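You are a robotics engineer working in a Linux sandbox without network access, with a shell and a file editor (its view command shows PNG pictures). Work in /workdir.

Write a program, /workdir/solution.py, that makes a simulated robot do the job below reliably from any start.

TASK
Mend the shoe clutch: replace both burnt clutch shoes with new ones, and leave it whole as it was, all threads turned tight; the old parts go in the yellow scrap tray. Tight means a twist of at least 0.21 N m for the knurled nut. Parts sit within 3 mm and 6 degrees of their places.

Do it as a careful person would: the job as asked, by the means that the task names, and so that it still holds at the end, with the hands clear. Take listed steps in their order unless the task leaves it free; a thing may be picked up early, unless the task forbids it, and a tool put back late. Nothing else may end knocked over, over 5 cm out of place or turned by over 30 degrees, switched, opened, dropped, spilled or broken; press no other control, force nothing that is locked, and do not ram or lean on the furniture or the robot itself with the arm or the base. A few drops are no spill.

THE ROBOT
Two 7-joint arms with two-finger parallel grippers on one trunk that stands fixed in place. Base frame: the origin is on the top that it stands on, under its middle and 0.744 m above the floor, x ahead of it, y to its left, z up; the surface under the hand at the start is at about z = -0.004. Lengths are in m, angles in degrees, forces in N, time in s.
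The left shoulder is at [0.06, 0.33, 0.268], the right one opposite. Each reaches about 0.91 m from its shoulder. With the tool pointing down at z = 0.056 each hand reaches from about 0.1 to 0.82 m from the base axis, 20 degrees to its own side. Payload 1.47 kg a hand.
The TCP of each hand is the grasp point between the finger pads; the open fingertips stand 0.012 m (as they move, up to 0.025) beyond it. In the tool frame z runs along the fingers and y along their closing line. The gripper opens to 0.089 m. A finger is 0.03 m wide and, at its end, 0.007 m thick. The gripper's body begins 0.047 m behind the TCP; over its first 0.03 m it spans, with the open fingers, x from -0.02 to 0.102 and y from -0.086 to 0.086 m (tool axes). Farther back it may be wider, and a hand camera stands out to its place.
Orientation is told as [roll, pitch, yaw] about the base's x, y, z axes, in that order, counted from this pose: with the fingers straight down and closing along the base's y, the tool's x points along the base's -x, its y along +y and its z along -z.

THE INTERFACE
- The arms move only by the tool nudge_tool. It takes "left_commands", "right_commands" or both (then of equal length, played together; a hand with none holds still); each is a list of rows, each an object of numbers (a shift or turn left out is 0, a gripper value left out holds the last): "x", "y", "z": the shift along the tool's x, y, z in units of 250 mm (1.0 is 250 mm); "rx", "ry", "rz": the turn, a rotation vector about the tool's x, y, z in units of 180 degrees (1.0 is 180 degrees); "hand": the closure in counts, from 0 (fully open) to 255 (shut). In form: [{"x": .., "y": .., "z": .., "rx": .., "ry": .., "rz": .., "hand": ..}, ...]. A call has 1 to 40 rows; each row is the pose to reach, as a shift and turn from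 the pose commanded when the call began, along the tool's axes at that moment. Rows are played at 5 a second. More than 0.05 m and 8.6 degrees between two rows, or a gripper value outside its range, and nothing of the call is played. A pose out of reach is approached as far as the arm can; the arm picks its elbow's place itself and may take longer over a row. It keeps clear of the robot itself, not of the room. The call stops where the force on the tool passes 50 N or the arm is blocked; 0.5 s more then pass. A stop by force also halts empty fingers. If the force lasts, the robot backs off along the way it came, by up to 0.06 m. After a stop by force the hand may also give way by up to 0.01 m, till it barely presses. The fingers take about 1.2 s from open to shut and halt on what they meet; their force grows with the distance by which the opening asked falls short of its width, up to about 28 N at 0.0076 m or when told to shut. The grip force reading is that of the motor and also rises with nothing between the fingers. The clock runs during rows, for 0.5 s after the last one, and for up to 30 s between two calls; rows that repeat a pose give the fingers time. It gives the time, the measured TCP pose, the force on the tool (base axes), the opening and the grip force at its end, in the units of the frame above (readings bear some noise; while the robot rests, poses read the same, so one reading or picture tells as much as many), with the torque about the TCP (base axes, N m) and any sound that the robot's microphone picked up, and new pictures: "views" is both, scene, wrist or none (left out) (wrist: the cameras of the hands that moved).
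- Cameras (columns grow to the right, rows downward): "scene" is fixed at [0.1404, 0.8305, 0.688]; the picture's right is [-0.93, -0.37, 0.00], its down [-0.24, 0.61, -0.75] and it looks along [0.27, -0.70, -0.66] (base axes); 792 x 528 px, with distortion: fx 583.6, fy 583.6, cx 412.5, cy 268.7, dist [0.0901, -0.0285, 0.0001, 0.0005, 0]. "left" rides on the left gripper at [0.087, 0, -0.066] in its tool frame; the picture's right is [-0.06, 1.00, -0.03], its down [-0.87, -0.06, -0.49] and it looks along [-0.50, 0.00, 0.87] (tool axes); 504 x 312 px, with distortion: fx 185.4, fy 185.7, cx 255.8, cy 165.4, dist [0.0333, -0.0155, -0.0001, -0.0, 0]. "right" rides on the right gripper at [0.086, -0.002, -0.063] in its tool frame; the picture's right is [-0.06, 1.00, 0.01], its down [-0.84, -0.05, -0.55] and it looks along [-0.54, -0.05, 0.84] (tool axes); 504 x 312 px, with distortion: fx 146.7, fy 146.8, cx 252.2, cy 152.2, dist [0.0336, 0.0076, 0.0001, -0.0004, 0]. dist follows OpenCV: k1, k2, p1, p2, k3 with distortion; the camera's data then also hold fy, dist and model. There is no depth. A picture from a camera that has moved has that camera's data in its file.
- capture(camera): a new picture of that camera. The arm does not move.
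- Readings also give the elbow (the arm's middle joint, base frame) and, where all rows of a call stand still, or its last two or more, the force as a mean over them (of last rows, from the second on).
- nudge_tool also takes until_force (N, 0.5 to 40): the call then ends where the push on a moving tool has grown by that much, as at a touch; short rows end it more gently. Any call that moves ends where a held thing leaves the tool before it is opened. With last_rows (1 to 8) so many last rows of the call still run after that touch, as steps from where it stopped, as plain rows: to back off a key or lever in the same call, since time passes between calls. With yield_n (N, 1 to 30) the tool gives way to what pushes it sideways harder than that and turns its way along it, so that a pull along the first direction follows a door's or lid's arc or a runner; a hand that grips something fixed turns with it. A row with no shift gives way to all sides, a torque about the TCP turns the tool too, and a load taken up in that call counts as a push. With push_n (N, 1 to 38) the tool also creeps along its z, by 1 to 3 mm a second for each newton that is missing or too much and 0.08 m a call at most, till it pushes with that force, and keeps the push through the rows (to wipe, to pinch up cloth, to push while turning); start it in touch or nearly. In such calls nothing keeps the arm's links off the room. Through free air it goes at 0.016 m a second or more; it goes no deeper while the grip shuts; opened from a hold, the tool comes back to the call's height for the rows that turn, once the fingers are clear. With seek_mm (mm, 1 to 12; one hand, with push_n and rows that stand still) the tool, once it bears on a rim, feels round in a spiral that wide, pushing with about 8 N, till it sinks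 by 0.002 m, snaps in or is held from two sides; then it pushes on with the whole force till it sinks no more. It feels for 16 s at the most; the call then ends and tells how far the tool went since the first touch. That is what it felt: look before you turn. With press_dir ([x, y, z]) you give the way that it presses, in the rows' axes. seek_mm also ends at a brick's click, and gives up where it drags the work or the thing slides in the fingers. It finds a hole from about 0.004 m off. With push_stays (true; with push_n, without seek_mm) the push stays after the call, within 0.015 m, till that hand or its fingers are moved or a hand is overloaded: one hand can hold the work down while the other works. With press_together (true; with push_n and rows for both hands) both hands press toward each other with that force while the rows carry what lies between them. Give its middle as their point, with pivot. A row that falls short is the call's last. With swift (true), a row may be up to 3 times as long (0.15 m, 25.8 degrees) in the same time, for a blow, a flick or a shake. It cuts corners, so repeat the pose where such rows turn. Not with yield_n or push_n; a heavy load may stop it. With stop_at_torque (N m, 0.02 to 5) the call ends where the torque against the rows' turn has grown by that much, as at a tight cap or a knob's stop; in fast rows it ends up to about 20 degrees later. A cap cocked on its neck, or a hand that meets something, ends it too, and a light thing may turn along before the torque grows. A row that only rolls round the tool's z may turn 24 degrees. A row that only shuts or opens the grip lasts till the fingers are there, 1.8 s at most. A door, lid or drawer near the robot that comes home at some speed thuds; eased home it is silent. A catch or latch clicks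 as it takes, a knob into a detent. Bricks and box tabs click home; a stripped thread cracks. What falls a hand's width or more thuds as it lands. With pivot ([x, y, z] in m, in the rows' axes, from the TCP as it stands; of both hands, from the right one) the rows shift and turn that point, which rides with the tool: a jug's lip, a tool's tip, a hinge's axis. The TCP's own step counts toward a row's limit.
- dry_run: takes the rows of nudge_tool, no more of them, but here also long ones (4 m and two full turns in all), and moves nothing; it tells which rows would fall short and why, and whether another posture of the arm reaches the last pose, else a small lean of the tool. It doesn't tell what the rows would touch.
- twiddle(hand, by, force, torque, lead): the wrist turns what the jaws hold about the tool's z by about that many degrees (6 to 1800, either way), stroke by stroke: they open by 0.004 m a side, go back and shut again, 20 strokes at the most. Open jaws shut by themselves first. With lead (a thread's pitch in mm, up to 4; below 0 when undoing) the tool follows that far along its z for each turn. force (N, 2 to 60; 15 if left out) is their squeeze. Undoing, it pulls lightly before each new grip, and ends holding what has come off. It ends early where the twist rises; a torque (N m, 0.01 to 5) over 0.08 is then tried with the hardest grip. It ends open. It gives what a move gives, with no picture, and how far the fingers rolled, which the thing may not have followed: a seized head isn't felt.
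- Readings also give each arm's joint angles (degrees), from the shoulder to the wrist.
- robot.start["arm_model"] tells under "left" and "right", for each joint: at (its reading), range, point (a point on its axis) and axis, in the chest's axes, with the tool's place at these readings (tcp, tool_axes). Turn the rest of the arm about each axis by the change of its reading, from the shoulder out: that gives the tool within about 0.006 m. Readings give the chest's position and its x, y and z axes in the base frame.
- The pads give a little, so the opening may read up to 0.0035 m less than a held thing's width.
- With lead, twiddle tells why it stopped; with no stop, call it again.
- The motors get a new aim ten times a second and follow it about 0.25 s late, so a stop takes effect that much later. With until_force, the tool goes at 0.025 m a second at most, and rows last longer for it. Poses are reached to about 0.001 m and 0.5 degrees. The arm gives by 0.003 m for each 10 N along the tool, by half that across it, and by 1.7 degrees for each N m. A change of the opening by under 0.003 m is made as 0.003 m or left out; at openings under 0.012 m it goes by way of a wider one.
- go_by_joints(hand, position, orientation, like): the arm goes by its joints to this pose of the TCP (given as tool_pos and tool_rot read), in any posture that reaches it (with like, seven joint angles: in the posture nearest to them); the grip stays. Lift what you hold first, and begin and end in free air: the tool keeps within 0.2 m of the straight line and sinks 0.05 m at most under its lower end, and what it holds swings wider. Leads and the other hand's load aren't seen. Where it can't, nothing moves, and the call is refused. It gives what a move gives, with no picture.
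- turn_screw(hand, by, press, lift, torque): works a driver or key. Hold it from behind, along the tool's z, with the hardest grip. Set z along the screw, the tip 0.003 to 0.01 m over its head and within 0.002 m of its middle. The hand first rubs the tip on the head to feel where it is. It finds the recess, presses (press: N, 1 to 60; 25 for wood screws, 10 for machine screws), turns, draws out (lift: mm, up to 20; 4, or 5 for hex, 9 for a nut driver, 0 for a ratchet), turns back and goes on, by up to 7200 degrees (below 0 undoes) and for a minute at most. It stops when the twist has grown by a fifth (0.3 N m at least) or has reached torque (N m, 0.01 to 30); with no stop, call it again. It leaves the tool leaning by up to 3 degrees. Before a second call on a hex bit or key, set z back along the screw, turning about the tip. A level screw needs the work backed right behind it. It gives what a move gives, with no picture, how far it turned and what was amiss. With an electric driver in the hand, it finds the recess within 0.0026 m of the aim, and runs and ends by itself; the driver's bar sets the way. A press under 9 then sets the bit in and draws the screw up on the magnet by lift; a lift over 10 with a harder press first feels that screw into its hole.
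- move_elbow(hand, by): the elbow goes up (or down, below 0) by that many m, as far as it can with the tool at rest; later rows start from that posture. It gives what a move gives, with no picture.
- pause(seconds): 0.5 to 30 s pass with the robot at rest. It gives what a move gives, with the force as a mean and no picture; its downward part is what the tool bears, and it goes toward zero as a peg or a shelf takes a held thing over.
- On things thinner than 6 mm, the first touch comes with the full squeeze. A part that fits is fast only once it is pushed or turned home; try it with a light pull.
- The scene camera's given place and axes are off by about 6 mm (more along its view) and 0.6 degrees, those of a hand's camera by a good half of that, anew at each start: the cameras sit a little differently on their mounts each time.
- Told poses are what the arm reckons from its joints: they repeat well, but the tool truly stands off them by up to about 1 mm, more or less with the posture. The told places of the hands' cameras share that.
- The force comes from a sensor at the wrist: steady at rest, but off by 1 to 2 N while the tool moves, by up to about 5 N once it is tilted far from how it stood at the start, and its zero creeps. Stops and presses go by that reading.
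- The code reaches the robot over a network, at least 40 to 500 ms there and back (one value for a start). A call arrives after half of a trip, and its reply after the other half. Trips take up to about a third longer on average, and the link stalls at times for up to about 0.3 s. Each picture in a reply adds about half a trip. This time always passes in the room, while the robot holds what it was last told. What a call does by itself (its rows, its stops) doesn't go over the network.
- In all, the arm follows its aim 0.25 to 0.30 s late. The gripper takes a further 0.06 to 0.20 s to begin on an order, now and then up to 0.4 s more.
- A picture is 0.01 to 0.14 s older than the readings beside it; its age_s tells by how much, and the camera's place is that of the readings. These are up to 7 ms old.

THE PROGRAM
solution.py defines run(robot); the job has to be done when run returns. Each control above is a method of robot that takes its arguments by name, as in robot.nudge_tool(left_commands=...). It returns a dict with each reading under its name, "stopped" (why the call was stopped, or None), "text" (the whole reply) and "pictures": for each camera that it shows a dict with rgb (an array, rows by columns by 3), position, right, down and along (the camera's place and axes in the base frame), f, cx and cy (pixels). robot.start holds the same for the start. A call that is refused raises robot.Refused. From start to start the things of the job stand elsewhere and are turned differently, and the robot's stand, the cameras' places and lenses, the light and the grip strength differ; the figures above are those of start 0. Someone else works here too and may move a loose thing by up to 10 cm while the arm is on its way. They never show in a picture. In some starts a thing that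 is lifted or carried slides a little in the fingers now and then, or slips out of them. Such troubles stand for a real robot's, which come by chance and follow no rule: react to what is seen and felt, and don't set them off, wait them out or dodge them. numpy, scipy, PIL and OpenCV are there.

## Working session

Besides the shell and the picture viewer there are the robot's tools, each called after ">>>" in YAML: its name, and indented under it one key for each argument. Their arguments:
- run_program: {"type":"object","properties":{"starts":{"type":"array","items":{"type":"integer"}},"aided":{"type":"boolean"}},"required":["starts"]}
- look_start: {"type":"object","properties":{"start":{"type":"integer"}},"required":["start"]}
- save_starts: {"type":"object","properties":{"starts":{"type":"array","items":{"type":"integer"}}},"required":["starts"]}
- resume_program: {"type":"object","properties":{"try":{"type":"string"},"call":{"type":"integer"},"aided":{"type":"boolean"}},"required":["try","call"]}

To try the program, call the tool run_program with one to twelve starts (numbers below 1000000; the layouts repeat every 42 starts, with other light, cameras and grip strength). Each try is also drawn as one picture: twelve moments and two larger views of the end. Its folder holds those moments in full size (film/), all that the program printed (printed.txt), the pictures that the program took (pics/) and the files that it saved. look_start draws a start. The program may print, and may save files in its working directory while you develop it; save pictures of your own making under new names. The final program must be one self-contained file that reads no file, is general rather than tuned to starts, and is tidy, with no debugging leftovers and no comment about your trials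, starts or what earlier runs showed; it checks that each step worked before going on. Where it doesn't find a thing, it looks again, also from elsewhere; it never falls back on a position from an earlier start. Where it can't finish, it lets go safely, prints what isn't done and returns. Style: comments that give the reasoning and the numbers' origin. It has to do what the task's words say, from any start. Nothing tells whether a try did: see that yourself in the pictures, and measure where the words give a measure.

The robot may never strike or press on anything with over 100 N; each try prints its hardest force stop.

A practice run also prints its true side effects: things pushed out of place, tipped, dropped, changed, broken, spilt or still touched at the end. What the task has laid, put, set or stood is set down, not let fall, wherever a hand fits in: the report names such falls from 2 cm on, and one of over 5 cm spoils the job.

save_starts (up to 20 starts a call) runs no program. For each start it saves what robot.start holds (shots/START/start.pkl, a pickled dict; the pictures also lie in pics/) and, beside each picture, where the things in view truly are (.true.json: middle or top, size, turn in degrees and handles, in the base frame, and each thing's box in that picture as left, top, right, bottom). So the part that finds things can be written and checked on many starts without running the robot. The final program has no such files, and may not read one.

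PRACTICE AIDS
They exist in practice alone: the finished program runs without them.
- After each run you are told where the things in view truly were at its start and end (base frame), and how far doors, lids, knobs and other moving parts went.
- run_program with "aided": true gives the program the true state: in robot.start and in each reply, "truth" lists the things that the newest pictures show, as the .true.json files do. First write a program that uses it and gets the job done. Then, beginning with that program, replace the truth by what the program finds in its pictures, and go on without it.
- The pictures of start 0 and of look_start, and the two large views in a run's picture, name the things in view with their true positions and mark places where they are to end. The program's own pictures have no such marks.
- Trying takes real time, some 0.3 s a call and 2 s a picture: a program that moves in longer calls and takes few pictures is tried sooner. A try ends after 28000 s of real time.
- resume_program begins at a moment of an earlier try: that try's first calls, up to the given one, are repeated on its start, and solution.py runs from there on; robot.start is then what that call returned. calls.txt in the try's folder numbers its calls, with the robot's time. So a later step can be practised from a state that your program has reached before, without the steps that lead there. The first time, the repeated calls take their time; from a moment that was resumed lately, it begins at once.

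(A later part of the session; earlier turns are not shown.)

```bash
cd /workdir && cat dev/src/50_handling.py
```

```text
# ----------------------------------------------------------------------------- handling

# A way to hold a part: the tool's pose in the part's frame, the width between the pads, the
# opening on the way to it, and what it costs against the best grip.
Grip = namedtuple("Grip", "tool width opening cost")
# An arm with a grip on a part at some pose, and its postures over that pose and at it.
Hold = namedtuple("Hold", "cost arm grip pose postures")


def followed_by(pick, put):
    """A hold with the next one's postures added, so that the other arm makes room just once."""
    return pick._replace(postures=np.vstack([pick.postures, put.postures]))


def grip_across(width, tips, yaw, x=0.0, lean=0, cost=0, along=0):
    """The grip whose fingertips stand so high over the part's foot; leaning, their corners.

    along moves it round a shoe's ring by that angle.
    """
    tips += 15 * abs(np.sin(np.radians(lean)))
    tool = frame(SHOE_MIDDLE + x, 0, tips, yaw, lean) @ frame(z=fingertips(width)) @ DOWN
    return Grip(frame(-SHOE_MIDDLE, yaw=along) @ tool, width, min(width + 12, 86), cost)


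def when_lying(lie, grips):
    """The grips that take a part lying that way from the same sides as these take a flat one."""
    return [grip._replace(tool=inv(lie) @ grip.tool) for grip in grips]


def boss_grips(shape, leans):
    """Nut, drum and plate are held round their bosses; by the pads' corners if the hand leans."""
    width, tips = {NUT: (30, 2.3), DRUM: (32, 35.9), PLATE: (34, 5.2)}[shape]
    grips = [grip_across(width, tips, 0, -lean / 3.5, lean, 2 * abs(lean)) for lean in leans]
    return [grip for yaw in range(0, 360, 15) for grip in when_lying(frame(yaw=-yaw), grips)]


GRIPS = {shape: boss_grips(shape, [0]) for shape in (NUT, DRUM, PLATE)}
# On the hub a shoe can only be held by the outer corners of its ends, with the fingers a little
# outward so that they miss its neighbours; a lean keeps the wrist off a shoulder close by.
GRIPS[NEW_SHOE] = GRIPS[BURNT_SHOE] = [
    grip_across(77, tips, yaw, x, lean * side, cost) for yaw, side in ((0, 1), (180, -1))
    for tips, x, lean, cost in ((4, 2.5, 0, 0), (3, 2.5, 7, 30), (4, 4, -7, 40),
                                (2.5, 1, 16, 80), (2.5, 0, 27, 130), (2.5, -2.5, 38, 200))]
# The camera lets the hand lean by 27 degrees one way; with 63 the other way, that turns a shoe
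# from upside down onto its back. There it is held by its faces, high enough to be toppled.
TURNING = when_lying(UPSIDE_DOWN, [grip_across(77, 2, 0, -3, -27)])
BY_FACES = when_lying(ON_BACK, [grip_across(20, 18, yaw, 0, lean, abs(lean))
                                for lean in (0, 10, -10) for yaw in (90, 270)])


def fetching_grips(shape):
    """All grips that will do to fetch a part out of a tight spot, however it lies.

    They take a shoe by its ends, across its ring or by its faces: leaning, or so shallow that
    the tips stay over the clutch's base.
    """
    if shape not in SHOES:
        return boss_grips(shape, both_ways(36, 12))
    ring = 33 if shape is NEW_SHOE else 30
    places = [(77, 0, -2, 0), (77, 0, -11, 0)] + [(ring, 90, ring / 2 - 14, a) for a in both_ways(24, 12)]
    slants = [(3, lean) for lean in both_ways(36, 9)] + [(13, lean) for lean in both_ways(8, 8)]
    flat = list(GRIPS[shape])
    for (width, yaw, x, along), half, (tips, lean) in itertools.product(places, (0, 180), slants):
        cost = 8 * tips + abs(along) + abs(lean) * (2 if width > ring else 12)  # the ring may swing
        grip = grip_across(width, tips, yaw + half, x, lean, cost, along)
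        flat.append(grip._replace(opening=width + 6))
    ends = [grip_across(77, 5, yaw, 0, lean, 100) for yaw in (0, 180) for lean in both_ways(24, 12)]
    return flat + when_lying(UPSIDE_DOWN, flat) + TURNING + BY_FACES + when_lying(ON_BACK, ends)


TOUCH = 5        # a push that is surely one: the force reading is off by up to 2 N on the move
ON_EDGE = 1 / 3  # mm that a shoe's middle rises for each degree that it leans on its edge


class Handler(Bench):
    """Takes parts and sets them down, checking each step."""

    def __init__(self, robot):
        super().__init__(robot)
        self.failed = []  # the holds that have not worked in the present move

    def at_clutch(self, pose):
        return apart(pose, self.base.pose) < 60

    def in_tray(self, thing):
        x, y, z = (inv(self.tray.pose) @ thing.pose)[:3, 3]
        return abs(x) < 63 and abs(y) < 48 and z < TRAY_RIM

    def over(self, pose, grip):
        """The pose from which a part is lowered: clear of the shaft, or of a parked drum.

        The way down runs in the plane of the pads, which leans if the part does.
        """
        height = self.level + (SHAFT_TOP + 16 if self.at_clutch(pose) else 62)
        across = (pose @ grip.tool)[:3, 1]
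        return frame(*([0, 0, 1] - across[2] * across) * max(height - pose[2, 3], 21)) @ pose

    # Planning

    def hold(self, arm, grip, thing, pose):
        """How an arm can bring a thing to a pose or take it from there, or None."""
        tools = [self.over(pose, grip) @ grip.tool, pose @ grip.tool]
        failures = sum(old.arm is arm and alike(old.pose @ old.grip.tool, tools[1], 50, 60)
                       for old in self.failed)
        if norm(pose[:3, 3] - arm.shoulder) > 900 or tilt(tools[1]) < 110 or failures > 1:
            return None
        load = None if pose is thing.pose else (thing.shape, inv(grip.tool))
        cost = grip.cost + 6 * abs(wrap(tilt(pose), 90)) + 200 * failures
        choice = self.room(arm, grip.opening, load, [thing]).choose([(cost, tools)], arm.joints)
        return choice and Hold(choice.cost, arm, grip, pose, choice.postures)

    def holds(self, thing, poses, ways, enough=48):
        """Holds of a thing at the first of these poses in these ways (arm, grip), best first."""
        holds = (self.hold(arm, grip, thing, pose) for pose in poses for arm, grip in ways)
        return sorted(itertools.islice(filter(None, holds), enough), key=lambda hold: hold.cost)

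    def ways(self, grips):
        return list(itertools.product(self.arms, grips))

    def free_spots(self, thing, lie=FLAT):
        """Poses on the bare bench that leave room for the fingers round each shoe.

        The bench is crowded, so snug spots come first: they keep the wide ones for other parts.
        """
        grid = np.array([(x, y, 0) for x in both_ways(260, 20) for y in both_ways(260, 20)])
        spots, air = apply(self.base.pose, grid), np.inf
        for other in [*self.besides(thing), MAST, *(arm.column for arm in self.arms)]:
            wide = other.shape in SHOES or other is self.clutter
            for z in (5, 50, 110):
                air = np.minimum(air, other.distance(spots + [0, 0, z]) - (32 if wide else 12))
        air -= max(thing.shape.radius, 40)  # the open fingers need that much round the nut
        for old in self.failed:
            air[norm(spots - old.pose[:3, 3], axis=1) < 45] = 0
        order = np.argsort(air + 0.1 * norm(grid, axis=1))
        return [frame(*spots[i], yaw + 20 * (i % 3)) @ lie for i in order if air[i] > 0
                for yaw in range(0, 360, 60)]

    def plan(self, thing, targets):
        """The hold by which to take a thing so that the same hand can bring it to a target."""
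        best, least = None, np.inf
        picks = self.holds(thing, [thing.pose], self.ways(GRIPS[thing.shape]))
        for count, pick in enumerate(picks):
            if pick.cost >= least or (best and count * len(targets) > 200):
                break
            puts = self.holds(thing, targets, [(pick.arm, pick.grip)])
            if puts and pick.cost + puts[0].cost < least:
                best, least = followed_by(pick, puts[0]), pick.cost + puts[0].cost
        return best

    def plan_relay(self, thing, targets):
        """For a thing that no hand can bring all the way: a hold, and the spots to leave it at.

        From those spots it can be taken to a target or, if it lies wrongly, be turned onward.
        """
        puts = self.holds(thing, targets, self.ways(GRIPS[thing.shape]))
        stages = [(FLAT, [(put.arm, put.grip) for put in puts[:2]])]
        if tilt(thing.pose) > 45 and thing.shape in SHOES:
            stages = [(TOPPLING, self.ways(when_lying(TOPPLING, GRIPS[thing.shape][:1]))), *stages,
                      (ON_BACK, self.ways(BY_FACES[:1])), (UPSIDE_DOWN, self.ways(TURNING))]

        def spots(lie, onward):
            return [hold.pose for hold in self.holds(thing, self.free_spots(thing, lie), onward, 500)]

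        grips = GRIPS[thing.shape] if thing.seated else fetching_grips(thing.shape)
        picks = self.holds(thing, [thing.pose], self.ways(grips), None)
        for lie, onward in stages:
            handy = spots(lie, onward)
            for pick in picks:
                balls = hand_balls(pick.grip.opening)
                if (apply(lie @ pick.grip.tool, balls[:, :3])[:, 2] > balls[:, 3]).all():
                    for put in self.holds(thing, handy, [(pick.arm, pick.grip)]):
                        return followed_by(pick, put), functools.partial(spots, lie, onward)
        return None, None

    # Taking

    def move(self, thing, targets, waiting=()):
        """Bring a thing to one of the poses that targets() lists, trying again where need be."""
        for _ in range(16):
            pick, goal = self.plan(thing, targets()), targets
            if not pick:
                pick, goal = self.plan_relay(thing, targets())
            if not pick:
                self.make_room(thing, waiting)
            elif self.reach(pick, thing) and self.deliver(pick, thing, goal) and goal is targets:
                self.failed, self.sought = [], []
                return
        raise Trouble(f"the {thing.name} could not be moved")

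    def make_room(self, thing, waiting):
        """Move the nearest part away from a thing, unless that part is waiting for room itself."""
        parts = [part for part in self.loose(thing, self.tray, *waiting) if not self.in_tray(part)]
        part = min(parts, key=lambda part: apart(part.pose, thing.pose), default=None)
        if not part or apart(part.pose, thing.pose) > 150:
            raise Trouble(f"no hand has room to move the {thing.name}")
        self.move(part, lambda: [spot for spot in self.free_spots(part) if apart(spot, thing.pose) > 160],
                  [*waiting, thing])

    def deliver(self, hold, thing, targets):
        """Take a gripped thing to a target, or else set it aside; tells whether it got there."""
        arm = hold.arm
        try:
            if self.lift(hold, thing) and self.put(hold, targets):
                return True
            if arm.held:
                self.put(hold, lambda: self.free_spots(thing), anyhow=True)
        except Slip as slip:
            print(f"Note: {slip}; looking for it.")
            arm.jaws(hold.grip.opening)
            arm.rise(self.level + 190, 2 * TOUCH)  # clear even of a drum on top of the shaft
            thing.pose = frame(*thing.pose[:2, 3], self.level, heading(thing.pose))
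            self.recover(thing)
        if arm.held:
            raise Trouble(f"there is no place for the {thing.name}")
        return False

    def recover(self, thing):
        thing.seated = False
        if not self.find_again(thing):
            raise Trouble(f"the {thing.name} is not to be seen")

    def reach(self, hold, thing):
        """Look at a thing from just over it and shut the jaws on it; tells whether they hold it."""
        arm, grip = hold.arm, hold.grip
        if abs(arm.gap - grip.opening) > 3:
            arm.jaws(grip.opening)
        if not self.travel(arm, hold.postures):
            self.failed.append(hold)
            return False
        shot = self.look(arm)
        if thing.seated:
            self.realign([shot])
        elif not self.track([shot], thing) and thing not in self.sought:
            self.recover(thing)
            return False
        if self.take_stock(shot, thing) or not alike(hold.pose, thing.pose, 6, 8):
            return False
        arm.glide(self.over(thing.pose, grip) @ grip.tool)
        free_force, top = arm.force, arm.aim
        if not arm.feel(thing.pose @ grip.tool, TOUCH, slow=6) and self.shut(hold):
            thing.pose = frame(*arm.give_way(free_force)) @ thing.pose
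            return True
        self.failed.append(hold)
        arm.jaws(grip.opening)
        arm.feel(top, 2 * TOUCH)
        if not thing.seated:
            self.recover(thing)
        return False

    @staticmethod
    def shut(hold):
        """Shut the jaws; tells whether they met the grip's width, less what the pads give.

        From 8 mm under the width they press with full force. A shoe's slanted ends get less, or
        the jaws would shoot it out if it slipped.
        """
        arm, width = hold.arm, hold.grip.width
        arm.jaws(width - (5 if width > 70 else 10))
        return abs(arm.gap - width) < 3.5

    def lift(self, hold, thing):
        """Draw a gripped thing straight up; what sits tight gets a firmer pull, step by step."""
        arm = hold.arm
        arm.carry(thing, inv(hold.grip.tool))
        top = self.over(thing.pose, hold.grip) @ hold.grip.tool
        for force in (12, 20, 32):
            if not arm.feel(top, force):
                return True
        self.let_go(hold)
        return False

    def let_go(self, hold):
        """Open the jaws and rise till they are clear."""
        arm, grip = hold.arm, hold.grip
        arm.held = None
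        arm.jaws(grip.opening)
        arm.feel(self.over(arm.tool @ inv(grip.tool), grip) @ grip.tool, 2 * TOUCH)

    # Setting down

    def measure_in_hand(self, shot):
        """See how the held thing sits in the fingers now: it may have sunk, swung or turned."""
        arm, thing = shot.arm, shot.arm.held

        def place(values):
            return arm.tool @ change(values[:6]) @ arm.in_hand @ np.diag([1 + values[6]] * 3 + [1])

        others = self.besides(thing)
        views = [View(shot, thing.shape, place, others)]
        shifts, turns = both_ways(4.5, 1.5), both_ways(8, 4) if thing.shape.period > 20 else [0]
        first = scan(views, shifts, [0], shifts, [0], both_ways(12, 3), turns, [0])
        # Edges seem up to 0.3 mm off. A seventh unknown, the size, keeps that from passing as depth.
        spread = GRIPPED + (0.3 / thing.shape.radius,)
        fits = [fit(views, spread, (2.5, 1.5, 1.5), guess) for guess in (0, first)]
        score, values = max(((evidence([shot], thing.shape, place(values), others), values)
                             for values in fits), key=lambda pair: pair[0])
        if score > SURE:
            arm.carry(thing, change(values[:6]) @ arm.in_hand)

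    def bring(self, hold, targets):
        """Carry the held thing till it hangs true over the best target; tells that hold, or None."""
        arm, thing = hold.arm, hold.arm.held
        for _ in range(8):
            puts = self.holds(thing, targets(), [(arm, hold.grip)])
            if not puts:
                break
            if not self.travel(arm, puts[0].postures):
                self.failed.append(puts[0])
                continue
            target = puts[0].pose
            on_base = inv(self.base.pose) @ target
            for _ in range(3):
                shot = self.look(arm)
                self.measure_in_hand(shot)
                if self.at_clutch(target):
                    self.realign([shot])
                    target = self.base.pose @ on_base
                elif self.take_stock(shot):
                    break
                settled = alike(thing.pose, self.over(target, hold.grip), 2, 2)
                arm.glide(self.over(target, hold.grip) @ inv(arm.in_hand))
                if settled:
                    return puts[0]._replace(pose=target)
        return None

    def lower(self, arm, target):
        """Lower the held thing till it bears; tells whether that is at the target's height.

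        On the clutch it meets the pins or the shaft in its last 30 mm, and where it is caught
        on one of them it stands at least 4 mm too high.
        """
        def down_by(depth):
            return raised(arm.aim, arm.tool[2, 3] - arm.aim[2, 3] - depth)

        def sinks_home(slow=34, within=2.7):
            arm.feel(down_by(arm.held.pose[2, 3] - target[2, 3] + 4), TOUCH, slow)
            return arm.held.pose[2, 3] - target[2, 3] < within

        free_force = arm.force
        if not self.at_clutch(target):
            return sinks_home(10, 5)
        height = np.inf
        for _ in range(5):
            if sinks_home():
                return True
            if height - arm.tool[2, 3] > 1.5:  # a new rim: under a push its chamfer shows the way
                height = arm.tool[2, 3]
                arm.glide(down_by(3))
                arm.give_way(free_force)
            else:
                arm.seek()
        return sinks_home()

    def put(self, hold, targets, anyhow=False):
        """Set the held thing down on a target; tells whether it is then seen to lie there.

        With anyhow it is let go at the last try wherever it bears: it may hang askew.
        """
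        arm, thing = hold.arm, hold.arm.held
        for last in (False, False, anyhow):
            put = self.bring(hold, targets)
            if not put:
                break
            target, top, seat = put.pose, arm.aim, self.at_clutch(put.pose)
            if self.lower(arm, target) or last:
                self.let_go(hold)
                steep = tilt(target) > 45  # then it may fall either way
                thing.pose = target if steep else raised(levelled(target), -ON_EDGE * tilt(target))
                if steep or not self.track([self.look(arm)], thing):
                    self.recover(thing)
                thing.seated = seat and alike(thing.pose, target, 2.5, 4)
                return thing.seated if seat else apart(thing.pose, target) < 12
            arm.rise(top[2, 3], 4 * TOUCH)
            if not seat:  # something may have been moved there
                self.failed.append(put)
                for shot in self.look_round(target, 260):
                    self.take_stock(shot)
        return False
```

```bash
cd /workdir && cat dev/src/60_job.py
```

```text
# ---------------------------------------------------------------------------------- job

TIGHT = 0.21  # N m, as asked
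CLOSE = 150   # the height from which the clutch is looked at closely


class Repair(Handler):
    """The steps of the job."""

    def __init__(self, robot):
        super().__init__(robot)
        self.plate = self.hub = self.old_shoes = None
        self.burnt = []
        self.seats = {}  # where each part that was taken off belongs, in the frame of the base

    def seat_of(self, thing):
        return self.base.pose @ self.seats[thing]

    def note_seat(self, thing):
        self.seats[thing] = inv(self.base.pose) @ thing.pose

    def prepare(self):
        """Find everything, and make sure of the reach before anything is taken apart."""
        self.survey()
        shoe = self.spares[0]
        if not self.holds(shoe, self.tray_slots(shoe), self.ways(GRIPS[NEW_SHOE])):
            raise Trouble("the tray is out of reach")
        turner = self.plan_strokes(self.nut.pose, -1)[0].arm
        for arm in (self.other(turner), turner):
            self.shots += self.look_round(self.base.pose, CLOSE, [arm])
        self.measure_clutch()
        self.note_seat(self.nut)
        # What the drum hides takes up room all the same; how it is turned will show later.
        self.hub = self.add("hub", HUB, self.base.pose, seated=True)
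        self.old_shoes = self.add("shoes", SHOE_RING, self.base.pose, seated=True)
        self.plate = self.add("side plate", PLATE, raised(self.base.pose, PLATE_SEAT), seated=True)

    # The nut

    def plan_strokes(self, pose, way):
        """The hold from which the nut can be turned farthest that way, and that stroke.

        A stroke only rolls the last joint, so the arm stays put and the hand sweeps round.
        """
        plans, last = [], both_ways(150, 5)
        for arm in self.arms:
            for hold in self.holds(self.nut, [pose], [(arm, grip) for grip in GRIPS[NUT]])[:2]:
                rolls = (last - hold.postures[-1][6]) * arm.signs[6]
                tools = np.array([hold.grip.tool @ frame(yaw=roll) for roll in rolls])
                room = self.room(arm, hold.grip.opening, without=self.stack())
                free = np.min([room.around_hand(at @ tools)
                               for at in (pose, self.over(pose, hold.grip))], axis=(0, 2))
                for i, j in itertools.permutations(range(len(last)), 2):
                    stroke, air = way * (rolls[j] - rolls[i]), free[min(i, j):max(i, j) + 1].min()
                    if 30 < stroke < 176 and air > 3:
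                        cost = hold.cost - stroke + 0.1 * abs(last[i] + last[j]) + 4 * max(12 - air, 0)
                        plans.append((cost, arm, hold.grip._replace(tool=tools[i]), way * stroke))
        for _, arm, grip, stroke in sorted(plans, key=lambda plan: plan[0]):
            hold = self.hold(arm, grip, self.nut, pose)
            if hold:
                return hold, stroke
        raise Trouble("no hand has room to turn the nut")

    def grip_nut(self, way):
        for _ in range(3):
            hold, stroke = self.plan_strokes(self.nut.pose, way)
            if self.reach(hold, self.nut):
                return hold, stroke
        raise Trouble("the nut cannot be gripped")

    def regrip_nut(self, hold, turned, free_force):
        """Let go, roll back to the stroke's start, and grip the nut at its new height."""
        arm = hold.arm
        over_seat = self.nut.pose[2, 3] - self.seat_of(self.nut)[2, 3]
        self.nut.pose = raised(self.nut.pose, -min(PITCH * turned / 360, over_seat))
        arm.jaws(hold.grip.opening)
        arm.roll(-turned, (self.nut.pose @ hold.grip.tool - arm.aim)[2, 3])
        if not self.shut(hold):
            raise Trouble("the jaws have missed the nut")
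        arm.give_way(free_force)

    def undo_nut(self):
        """Turn the nut back under a light pull, which lets off when the thread does."""
        hold, stroke = self.grip_nut(-1)
        arm, free_force = hold.arm, hold.arm.force
        for _ in range(int(12 * 360 / -stroke)):  # the nut is only 10 pitches high
            arm.roll(stroke, 2 - PITCH * stroke / 360)  # 2 mm make a pull of 6 N
            if free_force[2] - arm.force[2] < 2.5 and not arm.feel(raised(arm.aim, 6), TOUCH):
                break
            self.regrip_nut(hold, stroke, free_force)
        else:
            raise Trouble("the nut does not come off")
        if not self.deliver(hold, self.nut, lambda: self.free_spots(self.nut)):
            self.move(self.nut, lambda: self.free_spots(self.nut))

    def run_nut_down(self, hold, stroke, free_force):
        """Turn the nut on under a light push till it stops; tells whether that is on its seat."""
        arm, left = hold.arm, THREAD / PITCH * 360
        for _ in range(int(2 * left / stroke)):
            before = heading(arm.tool)
            arm.roll(stroke, -1 - PITCH * stroke / 360, step=22 if left > stroke + 270 else 6,
                     stop_at_torque=0.1)
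            stopped, turned = arm.stopped, wrap(before - heading(arm.tool) - 90) + 90
            left -= turned
            self.regrip_nut(hold, turned, free_force)
            if stopped:
                return left < 540  # where the thread catches varies by up to a turn
        raise Trouble("the nut does not catch its thread")

    def do_up_nut(self):
        def thread_start():
            return [self.seat_of(self.nut) @ frame(z=THREAD, yaw=yaw) for yaw in range(0, 360, 30)]

        for _ in range(3):
            self.move(self.nut, thread_start)
            hold, stroke = self.grip_nut(1)
            arm, free_force, free_twist = hold.arm, hold.arm.force, hold.arm.twist
            if self.run_nut_down(hold, stroke, free_force):
                break
            self.let_go(hold)  # it has jammed on the way, so it is taken off and started anew
            self.undo_nut()
        else:
            raise Trouble("the nut jams on its thread")
        twist = self.tighten(hold, stroke, free_force, free_twist)
        self.let_go(hold)
        if twist < TIGHT + 0.03:  # twice the reading's noise
            raise Trouble(f"the nut took only {twist:.2f} N m")
        print(f"The nut took {twist:.2f} N m.")

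    def tighten(self, hold, stroke, free_force, free_twist):
        """Turn on in small steps, reading the twist at rest; tells the greatest one.

        The pads slip at 0.1 to 0.4 N m, by how they meet the knurl, so it takes a good bite.
        """
        arm, steps, twist = hold.arm, int(min(stroke, 60) / 3), 0
        for _ in range(4):
            for _ in range(steps):
                arm.roll(3, 0)
                twist = max(twist, arm.twist - free_twist)
                if twist > 1.6 * TIGHT:
                    break
            if twist > 1.3 * TIGHT:
                break
            self.regrip_nut(hold, 3 * steps, free_force)
        return twist

    # The stack

    def park(self, thing):
        self.note_seat(thing)
        self.move(thing, lambda: self.free_spots(thing))

    def put_back(self, thing):
        self.move(thing, lambda: [self.seat_of(thing)])

    def find_plate(self):
        """The plate's three holes also tell how the hub's pins stand."""
        shots = self.look_round(self.base.pose, CLOSE)
        others = self.besides(self.plate, self.hub)
        pose = sweep(shots, PLATE, self.plate.pose, others, [0], [0], range(0, 120, 2))
        score, pose = rank(shots, PLATE, [pose], others)[0]
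        if score < SURE:
            raise Trouble("the side plate is not to be seen")
        self.hub.pose = frame(*self.base.pose[:3, 3], heading(pose))
        self.plate.pose = raised(self.hub.pose, PLATE_SEAT)
        self.realign(shots)

    def find_burnt_shoes(self):
        """The burnt shoes are the two that look much darker than the third."""
        shots = self.look_round(self.base.pose, CLOSE)
        self.things.remove(self.old_shoes)
        poses = [self.hub.pose @ frame(*polar(SHOE_MIDDLE, slot, HUB_TOP), slot) for slot in SLOTS]
        top = np.vstack([arc(radius, 20, -25, 18, (-SHOE_MIDDLE, 0, 0)) for radius in (34, 42)])

        def brightness(pose):
            colours = [shot.colour(apply(pose, top[:, :3]), self.things) for shot in shots]
            return np.mean([colour for colour in colours if colour is not None])

        poses.sort(key=brightness)
        if not brightness(poses[2]) - brightness(poses[1]) > 0.2:
            raise Trouble("there is no telling which shoes are burnt")
        self.burnt = [self.add("burnt shoe", BURNT_SHOE, pose, seated=True) for pose in poses[:2]]
        self.add("good shoe", NEW_SHOE, poses[2], seated=True)
        self.realign(shots)
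        for shoe in self.burnt:
            self.note_seat(shoe)

    def tray_slots(self, shoe):
        """Two shoes lie side by side along the tray, where the open fingers clear its rim.

        Close to a shoulder the hand has to lean, so there a shoe is set down on its edge.
        """
        slots = [self.tray.pose @ frame(0, y, TRAY_FLOOR + ON_EDGE * abs(lean), yaw, lean)
                 for y in (24, -24) for yaw in (90, -90) for lean in (0, 8, -8)]
        return [slot for slot in slots if all(
            other is shoe or other.distance(apply(slot, shoe.shape.edges[:, :3])).min() > 2
            for other in self.burnt)]

    def scrap_burnt_shoes(self):
        for shoe in itertools.filterfalse(self.in_tray, self.burnt):
            try:
                self.move(shoe, functools.partial(self.tray_slots, shoe))
            except Trouble:
                if not self.in_tray(shoe):  # one that has slid out of the fingers' reach may stay
                    raise

    def fit_new_shoes(self):
        def empty_seats():
            seats = [self.seat_of(old) for old in self.burnt]
            return [seat for seat in seats
                    if all(apart(seat, other.pose) > 20 for other in self.spares if other is not shoe)]

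        for shoe in self.spares:
            self.move(shoe, empty_seats)

    def check_work(self):
        """Look once more at the tray, since someone else works here too, and at the clutch."""
        for shot in self.look_round(self.tray.pose, 200):
            self.take_stock(shot)
        self.scrap_burnt_shoes()
        shots = self.look_round(self.base.pose, CLOSE)
        for thing in (self.drum, self.nut):
            seat = self.seat_of(thing)
            score, pose = rank(shots, thing.shape, [seat], self.besides(thing), spread=LEVEL)[0]
            thing.pose = seat
            thing.seen_at(pose)
            if score < SURE or not alike(thing.pose, seat, 3, 6):
                raise Trouble(f"the {thing.name} is not seen in its place")

    def clear_hands(self):
        """Set down on the spot whatever is still held, and draw the hands up from the work."""
        for arm in self.arms:
            if arm.held:
                drop, arm.held = arm.held.pose[2, 3] - self.level + 4, None
                arm.feel(raised(arm.aim, -drop), TOUCH, slow=10)
            arm.jaws(arm.gap + 10)
            arm.rise(self.level + 180, 2 * TOUCH)

    def steps(self):
        return [("find the parts", self.prepare),
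                ("undo the nut", self.undo_nut),
                ("take off the drum", lambda: self.park(self.drum)),
                ("find the side plate", self.find_plate),
                ("take off the side plate", lambda: self.park(self.plate)),
                ("find the burnt shoes", self.find_burnt_shoes),
                ("lay the burnt shoes in the tray", self.scrap_burnt_shoes),
                ("fit the new shoes", self.fit_new_shoes),
                ("put back the side plate", lambda: self.put_back(self.plate)),
                ("put back the drum", lambda: self.put_back(self.drum)),
                ("tighten the nut", self.do_up_nut),
                ("check the work", self.check_work)]


def run(robot):
    repair = Repair(robot)
    steps = repair.steps()
    try:
        while steps:
            steps[0][1]()
            del steps[0]
        print("The clutch is mended.")
    except (Trouble, robot.Refused) as trouble:
        print(f"Stopped: {trouble}. Not done: {', '.join(name for name, _ in steps)}.")
    repair.clear_hands()
```

```bash
cd /workdir && cat dev/src/30_arm.py
```

```text
# --------------------------------------------------------------------------------- arms

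# The arm's build, read off robot.start["arm_model"]: the joints turn about z, y, z, y, z, y, z
# in turn, and these vectors lead from the shoulder to the elbow, the wrist and the TCP.
UPPER_ARM, FOREARM, HAND = np.array([[52.5, 0, 293], [-77.5, 0, 342.5], [-76, 0, 246.8]])
# Within these angles the elbow stays up and the wrist unflipped, so that a straight move of
# the joints leads from any such posture to any other without folding the arm onto itself.
EASY_LOW, EASY_HIGH = np.array([[-175, -80, -80, 0, -100, -5, -175],
                                [175, 118, 80, 181, 100, 150, 175]])
COLUMN = 74         # how far the robot's own guard keeps the hand from a shoulder's upright axis
MARGIN = 12         # free room wanted round everything on the way between two places
GIVE = 0.15         # mm that the arm yields to a newton across the tool

# Balls (x, y, z, radius) over the right arm's housings; the left arm is its mirror image.
SHOULDER_BALLS = np.array([[0, 75, 0, 58], [0, 70, 95, 58], [0, 0, 100, 58], [0, 0, 200, 66]])
FOREARM_BALLS = np.array([[0, 0, 0, 56], [0, -70, 0, 56], [-77, -65, 0, 56], [-77, 0, 0, 56],
                          [-77, 0, 70, 50], [-77, 0, 140, 50], [-77, -10, 205, 50],
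                          [-77, -35, 275, 52]])
WRIST_BALLS = np.array([[0, 0, 0, 48], [0, -50, 0, 46], [-10, 0, -45, 50]])

# The camera mast between the arms: foot, neck, bracket and the pole that leans back.
MAST = Thing("mast", Shape([Solid(-15, 55, 52), Solid(55, 125, 38),
                            Solid(100, 135, 28, (55, 0), at=frame(x=-32)),
                            Solid(0, 800, 20, at=frame(x=-22, z=120, pitch=-12))]))


@functools.lru_cache(maxsize=None)
def hand_balls(gap):
    """Balls (x, y, z, radius) that cover the hand: the first ten the fingers, then the rest."""
    tip, half = fingertips(gap), gap / 2
    finger = [(x, half + 3.5, tip - 4.5, 4.5) for x in (-11, 0, 11)]
    finger += [(x, half + 7, tip - 20, 8) for x in (-8, 8)]
    knuckle = [(0, half + 9, tip - 40, 15), (0, half + 24, tip - 62, 18),
               (0, half / 2 + 28, -70, 20), (0, 14, -108, 42)]
    mirrored = [(x, side * y, z, r) for x, y, z, r in finger + knuckle for side in (1, -1)]
    camera = [(90, 0, -70, 26), (60, 0, -105, 22), (-42, 0, -95, 24)]
    return np.array(mirrored + camera + [(0, 0, z, 48) for z in (-150, -190, -230, -270)])


class Arm:
    """One arm: its readings, its kinematics and its calls to the robot."""

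    def __init__(self, robot, side):
        self.robot, self.side = robot, side
        model = robot.start["arm_model"][side]
        self.shoulder = (np.array(robot.start["chest position"]) + model["point"][0]) * 1000
        self.signs = np.where(np.arange(7) % 2, 1, np.sign(model["axis"][0][2]))
        self.low, self.high = np.clip(np.array(model["range"], float).T, EASY_LOW, EASY_HIGH)
        x, y, z = self.shoulder
        foot = [Solid(-15, z + 55, COLUMN), Solid(-15, 3, half=(88, 66), at=frame(x=-15))]
        self.column = Thing("column", Shape(foot), frame(x, y))
        self.core = Thing("arm", Shape([Solid(z, z + 330, 80)]), frame(x, y))  # never quite free
        self.camera_error = np.eye(4)    # from the camera's told pose to its true one
        self.held = self.in_hand = None  # the thing in the jaws, and its pose in the tool frame
        self.asked = OPEN                # the opening that the jaws were last asked for
        self.asides = []                 # for some headings, postures in which it can wait
        self.read(robot.start)

    def read(self, reply, aim=None):
        """Take in the readings after a call that was to end at the pose aim."""
        def value(name):
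            return np.array(reply[f"{self.side}_{name}"], float)

        self.tool = frame(*value("tool_pos") * 1000, *value("tool_rot")[::-1]) @ DOWN
        self.joints, self.gap = value("joint angles"), round(float(value("finger_gap")) * 1000, 1)
        self.force = value("wrist_force")
        self.twist = -value("torque") @ self.tool[:3, 2]  # what the hand exerts round its axis
        self.stopped = reply.get("stopped")
        # Rows count from the commanded pose, which a stop or a row out of reach sets back.
        self.aim = self.tool if aim is None or self.stopped or not alike(aim, self.tool, 5, 3) else aim
        if self.held:
            self.held.pose = self.tool @ self.in_hand
            if self.gap < self.asked + 1.2 or "left the tool" in str(self.stopped):
                lost, self.held = self.held, None
                raise Slip(f"the {lost.name} slipped out of the fingers")

    def carry(self, thing, in_hand):
        self.held, self.in_hand = thing, in_hand
        thing.pose, thing.seated = self.tool @ in_hand, False

    # Kinematics

    def postures(self, pose, last_joint):
        """Joint angles for a tool pose, one row for each angle of the last joint; NaN if none.

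        With that joint fixed the wrist's place is known. Its distance from the shoulder gives
        the elbow's angle, its direction joints 5 and 6, and what is left the shoulder's three.
        """
        last = last_joint * self.signs[6]
        wrist = pose[:3, :3] @ turn(2, -last - 180)
        reach = (pose[:3, 3] - self.shoulder) @ wrist - HAND  # shoulder to wrist, wrist's axes
        upper, fore = norm(UPPER_ARM), norm(FOREARM)
        found = []
        with np.errstate(invalid="ignore"):
            bend = np.arccos(((reach ** 2).sum(1) - upper ** 2 - fore ** 2) / (2 * upper * fore))
            q4 = np.degrees(bend + np.arcsin(UPPER_ARM[0] / upper) - np.arcsin(FOREARM[0] / fore))
            same = turn(1, -q4) @ UPPER_ARM + FOREARM  # the same reach in the forearm's axes
            swing = np.arccos(same[:, 2] / np.hypot(reach[:, 0], reach[:, 2]))
            for flip in (1, -1):
                q6 = np.degrees(flip * swing - np.arctan2(reach[:, 0], reach[:, 2]))
                x, y, _ = np.einsum("nij,nj->in", turn(1, q6), reach)
                q5 = np.degrees(np.arctan2(0, same[:, 0]) - np.arctan2(y, x))
                rest = wrist @ turn(1, -q6) @ turn(2, -q5) @ turn(1, -q4)
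                over = np.where(rest[:, 2, 0] > 0, -1, 1)  # the way that keeps joint 3 within 90
                shoulder = np.degrees([np.arctan2(over * rest[:, 1, 2], over * rest[:, 0, 2]),
                                       over * np.arccos(rest[:, 2, 2]),
                                       np.arctan2(over * rest[:, 2, 1], -over * rest[:, 2, 0])])
                found.append(np.stack([*shoulder, q4, wrap(q5), wrap(q6), last], 1))
        return np.where(np.abs(found[0][:, 4:5]) < np.abs(found[1][:, 4:5]), *found) * self.signs

    def strain(self, joints):
        """How awkward postures are: elbow swung aside or joints near their ends (inf beyond)."""
        room = np.nan_to_num(np.minimum(joints - self.low, self.high - joints))
        tight = np.clip(np.array([20, 15, 20, 12, 22, 15, 20]) - room, 0, None).sum(-1)
        stretched = np.clip(50 - joints[..., 3], 0, None)  # the elbow is straight at 23 degrees
        cost = 0.5 * np.abs(joints[..., 2]) + 0.3 * np.abs(joints[..., 4]) + 4 * (tight + stretched)
        return np.where((room.min(-1) > 4) & (stretched < 15), cost, np.inf)

    def skeleton(self, joints):
        """The tool's poses, and the balls over the arm from the shoulder to the wrist."""
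        q = np.moveaxis(np.asarray(joints) * self.signs, -1, 0)
        shoulder_axes = turn(2, q[0]) @ turn(1, q[1])
        upper_axes = shoulder_axes @ turn(2, q[2])
        fore_axes = upper_axes @ turn(1, q[3])
        wrist_axes = fore_axes @ turn(2, q[4]) @ turn(1, q[5])
        elbow = self.shoulder + upper_axes @ UPPER_ARM
        wrist = elbow + fore_axes @ FOREARM
        tool = np.zeros(wrist.shape[:-1] + (4, 4))
        tool[..., :3, :3], tool[..., 3, 3] = wrist_axes @ turn(2, q[6] + 180), 1
        tool[..., :3, 3] = wrist + wrist_axes @ HAND
        parts = ((self.shoulder, shoulder_axes, SHOULDER_BALLS), (elbow, fore_axes, FOREARM_BALLS),
                 (wrist, wrist_axes, WRIST_BALLS))
        centres = [joint[..., None, :] + balls[:, :3] * [1, self.signs[0], 1] @ axes.swapaxes(-1, -2)
                   for joint, axes, balls in parts]
        return tool, np.concatenate(centres, -2), np.concatenate([part[2][:, 3] for part in parts])

    def hand(self):
        return Thing("hand", hand_shape(self.gap), self.tool)

    def limbs(self, joints, with_hand=True):
        """The arm in a posture, for the other arm to avoid or for pictures to leave out."""
        tool, centres, radii = self.skeleton(joints)
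        hand = hand_balls(round(self.gap))[:None if with_hand else 0]
        balls = np.c_[np.vstack([centres, apply(tool, hand[:, :3])]), np.r_[radii, hand[:, 3] + 25]]
        return Thing("arm", Balls(balls))

    # Calls

    def play(self, rows, gap=None, **options):
        """Play rows, each a shift and turn from the commanded pose, maybe with a new opening."""
        scaled = np.asarray(rows, float) / [250, 250, 250, 180, 180, 180]
        commands = [dict(zip(("x", "y", "z", "rx", "ry", "rz"), row)) for row in scaled.tolist()]
        if gap is not None:
            self.asked = min(gap, OPEN)
            commands[0]["hand"] = round(255 * (1 - self.asked / OPEN))
        reply = self.robot.nudge_tool(**{f"{self.side}_commands": commands}, **options)
        self.read(reply, None if "push_n" in options else self.aim @ change(rows[-1]))

    def jaws(self, gap):
        """Open or shut the jaws; the further rows give them time and the force as a mean."""
        self.play(np.zeros((3, 6)), gap)

    def glide(self, target):
        """Go straight to a pose through free air, easing in and out so as to end at rest."""
        six = difference(self.aim, target)
        count = int(np.clip(np.ceil(max(norm(six[:3]) / 20, norm(six[3:]) / 5)), 1, 38))
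        shares = (1 - np.cos(np.linspace(0, np.pi, count + 1)[1:])) / 2
        self.play([share * six for share in [*shares, 1]])

    def feel(self, target, force, slow=0.0):
        """Go straight toward a pose; tells whether a push of that force ended it early.

        A stop takes 0.25 s, so the last (slow) mm are crept at 7.5 mm/s: a touch there
        overshoots by 2 mm, or 6 N.
        """
        six = difference(self.aim, target)
        length = max(norm(six[:3]), norm(six[3:]), 0.1)
        left = np.r_[np.arange(0, slow, 1.5), np.arange(slow, length, max(5, length / 16))]
        self.play([six * (1 - way / length) for way in left[left < length][::-1]], until_force=force)
        return bool(self.stopped)

    def rise(self, height, force):
        """Feel the way straight up till the tool is at that height, unless it is there."""
        if height > self.aim[2, 3] + 1:
            self.feel(raised(self.aim, height - self.aim[2, 3]), force)

    def swing(self, joints):
        """Go to a posture by the joints; tells whether the robot took the call."""
        tool = self.skeleton(joints)[0]
        angles = Rotation.from_matrix((tool @ DOWN)[:3, :3]).as_euler("xyz", degrees=True)
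        try:
            reply = self.robot.go_by_joints(hand=self.side, position=(tool[:3, 3] / 1000).tolist(),
                                            orientation=angles.tolist(), like=joints.tolist())
        except self.robot.Refused:
            return False
        self.read(reply, tool)
        if self.stopped:
            raise Trouble(f"the {self.side} arm was stopped on its way: {self.stopped}")
        return True

    def seek(self):
        """Feel round for the hole or pin on whose rim the held thing bears."""
        self.play(np.zeros((3, 6)), push_n=8, seek_mm=3)

    def roll(self, angle, rise, step=22, **options):
        """Rise a little and roll the hand round its axis; the last rows bring it to rest."""
        angles = np.linspace(0, angle, int(np.ceil(abs(angle) / step)) + 1)
        self.play([[0, 0, -rise, 0, 0, part] for part in [*angles, *[angle] * 3]], **options)

    def give_way(self, free_force):
        """Step aside as far as the arm is bent by a level push; tells the step."""
        step = np.r_[GIVE * (self.force - free_force)[:2], 0]
        if norm(step) > 0.4:
            self.glide(frame(*step) @ self.aim)
        return step


Choice = namedtuple("Choice", "cost index postures")


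class Room:
    """The free space for one arm, with its jaws at some opening and maybe a load in them."""

    def __init__(self, arm, things, level, gap, load=None):
        self.arm, self.things, self.level, self.load = arm, things, level, load
        self.balls = hand_balls(round(gap))
        if load:  # its points get a radius under 0, since it must touch where it is set down
            shape, in_hand = load
            points = apply(in_hand, shape.points)
            self.balls = np.vstack([self.balls, np.c_[points, np.full(len(points), -2.5)]])

    def around_hand(self, tools):
        """Room round the hand at each pose: first to the robot's body, then to all else."""
        centres, radii = apply(tools, self.balls[:, :3]), self.balls[:, 3]
        distances = [np.minimum(self.arm.column.distance(centres), MAST.distance(centres)),
                     centres[..., 2] - self.level, *(thing.distance(centres) for thing in self.things)]
        return (np.stack(distances, 1) - radii).min(2)

    def around_arm(self, joints):
        """The same for the links behind the hand, in each posture."""
        _, centres, radii = self.arm.skeleton(joints)
        own, far = MAST.distance(centres), centres[:, -5:]  # only the far links can fold back
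        housing = (norm(far[:, :, None] - centres[:, None, :2], axis=3) - radii[:2]).min(2)
        own[:, -5:] = np.min([own[:, -5:], self.arm.column.distance(far) + 12, housing - 12], axis=0)
        distances = [own, centres[..., 2] - self.level - 120,  # well over all small things
                     *(thing.distance(centres) for thing in self.things if thing.shape not in SMALL)]
        return (np.stack(distances, 1) - radii).min(2)

    def choose(self, options, start=None):
        """The best of the options, with the postures at its poses, or None.

        An option is (cost, poses): the hand is to pass through these poses with its last joint
        at one angle. Tight room, awkward postures and the way from the start add to its cost.
        """
        def crowding(room):
            cost = 4 * np.clip(12 - room[:, 0], 0, None) + 3 * np.clip(20 - room[:, 1:], 0, None).sum(1)
            return np.where(room.min(1) > 1, cost, np.inf)

        if not options:
            return None
        stack = np.array([pose for _, poses in options for pose in poses])
        bounds = np.cumsum([0] + [len(poses) for _, poses in options])[:-1]
        costs = np.maximum.reduceat(crowding(self.around_hand(stack)), bounds)
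        costs += [cost for cost, _ in options]
        best, last_joint = Choice(np.inf, None, None), np.arange(-170, 171, 2.0)
        for index in np.argsort(costs, kind="stable"):
            if costs[index] >= best.cost:
                break
            joints = np.stack([self.arm.postures(pose, last_joint) for pose in options[index][1]], 1)
            total = costs[index] + self.arm.strain(joints).max(1)
            if start is not None:
                total += 0.1 * np.abs(np.nan_to_num(joints[:, 0]) - start).max(1)
            order = [i for i in np.argsort(total)[:24] if total[i] < best.cost]
            if order:
                tight = crowding(self.around_arm(joints[order].reshape(-1, 7)))
                total = total[order] + tight.reshape(len(order), -1).max(1)
                if total.min() < best.cost:
                    best = Choice(total.min(), index, joints[order[total.argmin()]])
        return best if np.isfinite(best.cost) else None

    def around(self, joints):
        return np.hstack([self.around_hand(self.arm.skeleton(joints)[0]), self.around_arm(joints)])

    def _passable(self, a, b, allowed):
        joints = np.linspace(a, b, int(np.abs(b - a).max() / (1 if self.load else 2)) + 3)
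        path = self.arm.skeleton(joints)[0][:, :3, 3]
        # go_by_joints refuses ways that stray by 200 mm or sink by 50 mm.
        strays = norm(path - np.linspace(path[0], path[-1], len(path)), axis=1).max() > 160
        sinks = min(path[0, 2], path[-1, 2]) - path[:, 2].min() > 35
        return not strays and not sinks and (self.around(joints) > allowed).all()

    def route(self, start, legs, margin, direct):
        """Postures that lead to the last of some legs by free straight moves of the joints, or None.

        The stations to choose from lie on those legs, over both ends and scattered between them.
        The shortest chain is checked link by link, and blocked links are struck out.
        """
        *known, goal = legs
        ends = self.around(np.array([start, goal]))
        if ends[1].min() < -3:
            return None
        allowed = np.minimum(ends.min(0) - 2, margin)
        if direct and self._passable(start, goal, allowed):
            return [goal]
        over = [self.arm.postures(raised(self.arm.skeleton(end)[0], height), end[6:])[0]
                for height in (40, 90, 160, 240) for end in (start, goal)]
        stations = np.array([s for s in (start, goal, *over) if np.isfinite(s).all()])
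        a, b = stations[CHANCE.integers(len(stations), size=(2, 400))]
        scatter = CHANCE.normal(size=(400, 7)) * CHANCE.uniform(0, 25, (400, 1))
        extra = np.vstack([*known, stations[2:], a + CHANCE.random((400, 1)) * (b - a) + scatter])
        upright = self.arm.skeleton(extra)[0][:, 2, 2] < -0.8  # a load hangs, at 37 degrees at most
        usable = upright & np.isfinite(self.arm.strain(extra)) & (self.around(extra) > allowed).all(1)
        stations = np.vstack([start, goal, extra[usable][:150]])
        links = np.abs(stations[:, None] - stations)
        links = links.max(2) + 0.3 * links.mean(2) + 45  # a call costs as long as 45 degrees of way
        links[:, 2:] += 0.3 * self.arm.strain(stations[2:])
        if self.load:  # it is carried low, so as not to fall far if it slips
            links += self.arm.skeleton(stations)[0][:, 2, 3] - self.level
        links[0, 1] = links[1, 0] = 0
        free = set()
        for _ in range(400):
            before = dijkstra(links, indices=0, return_predecessors=True)[1]
            if before[1] < 0:
                break
            chain = [1]
            while chain[0]:
                chain.insert(0, before[chain[0]])
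            for i, j in zip(chain, chain[1:]):
                if (i, j) not in free and not self._passable(stations[i], stations[j], allowed):
                    links[i, j] = links[j, i] = 0
                    break
                free.add((i, j))
            else:
                return list(stations[chain[1:]])
        return None
```

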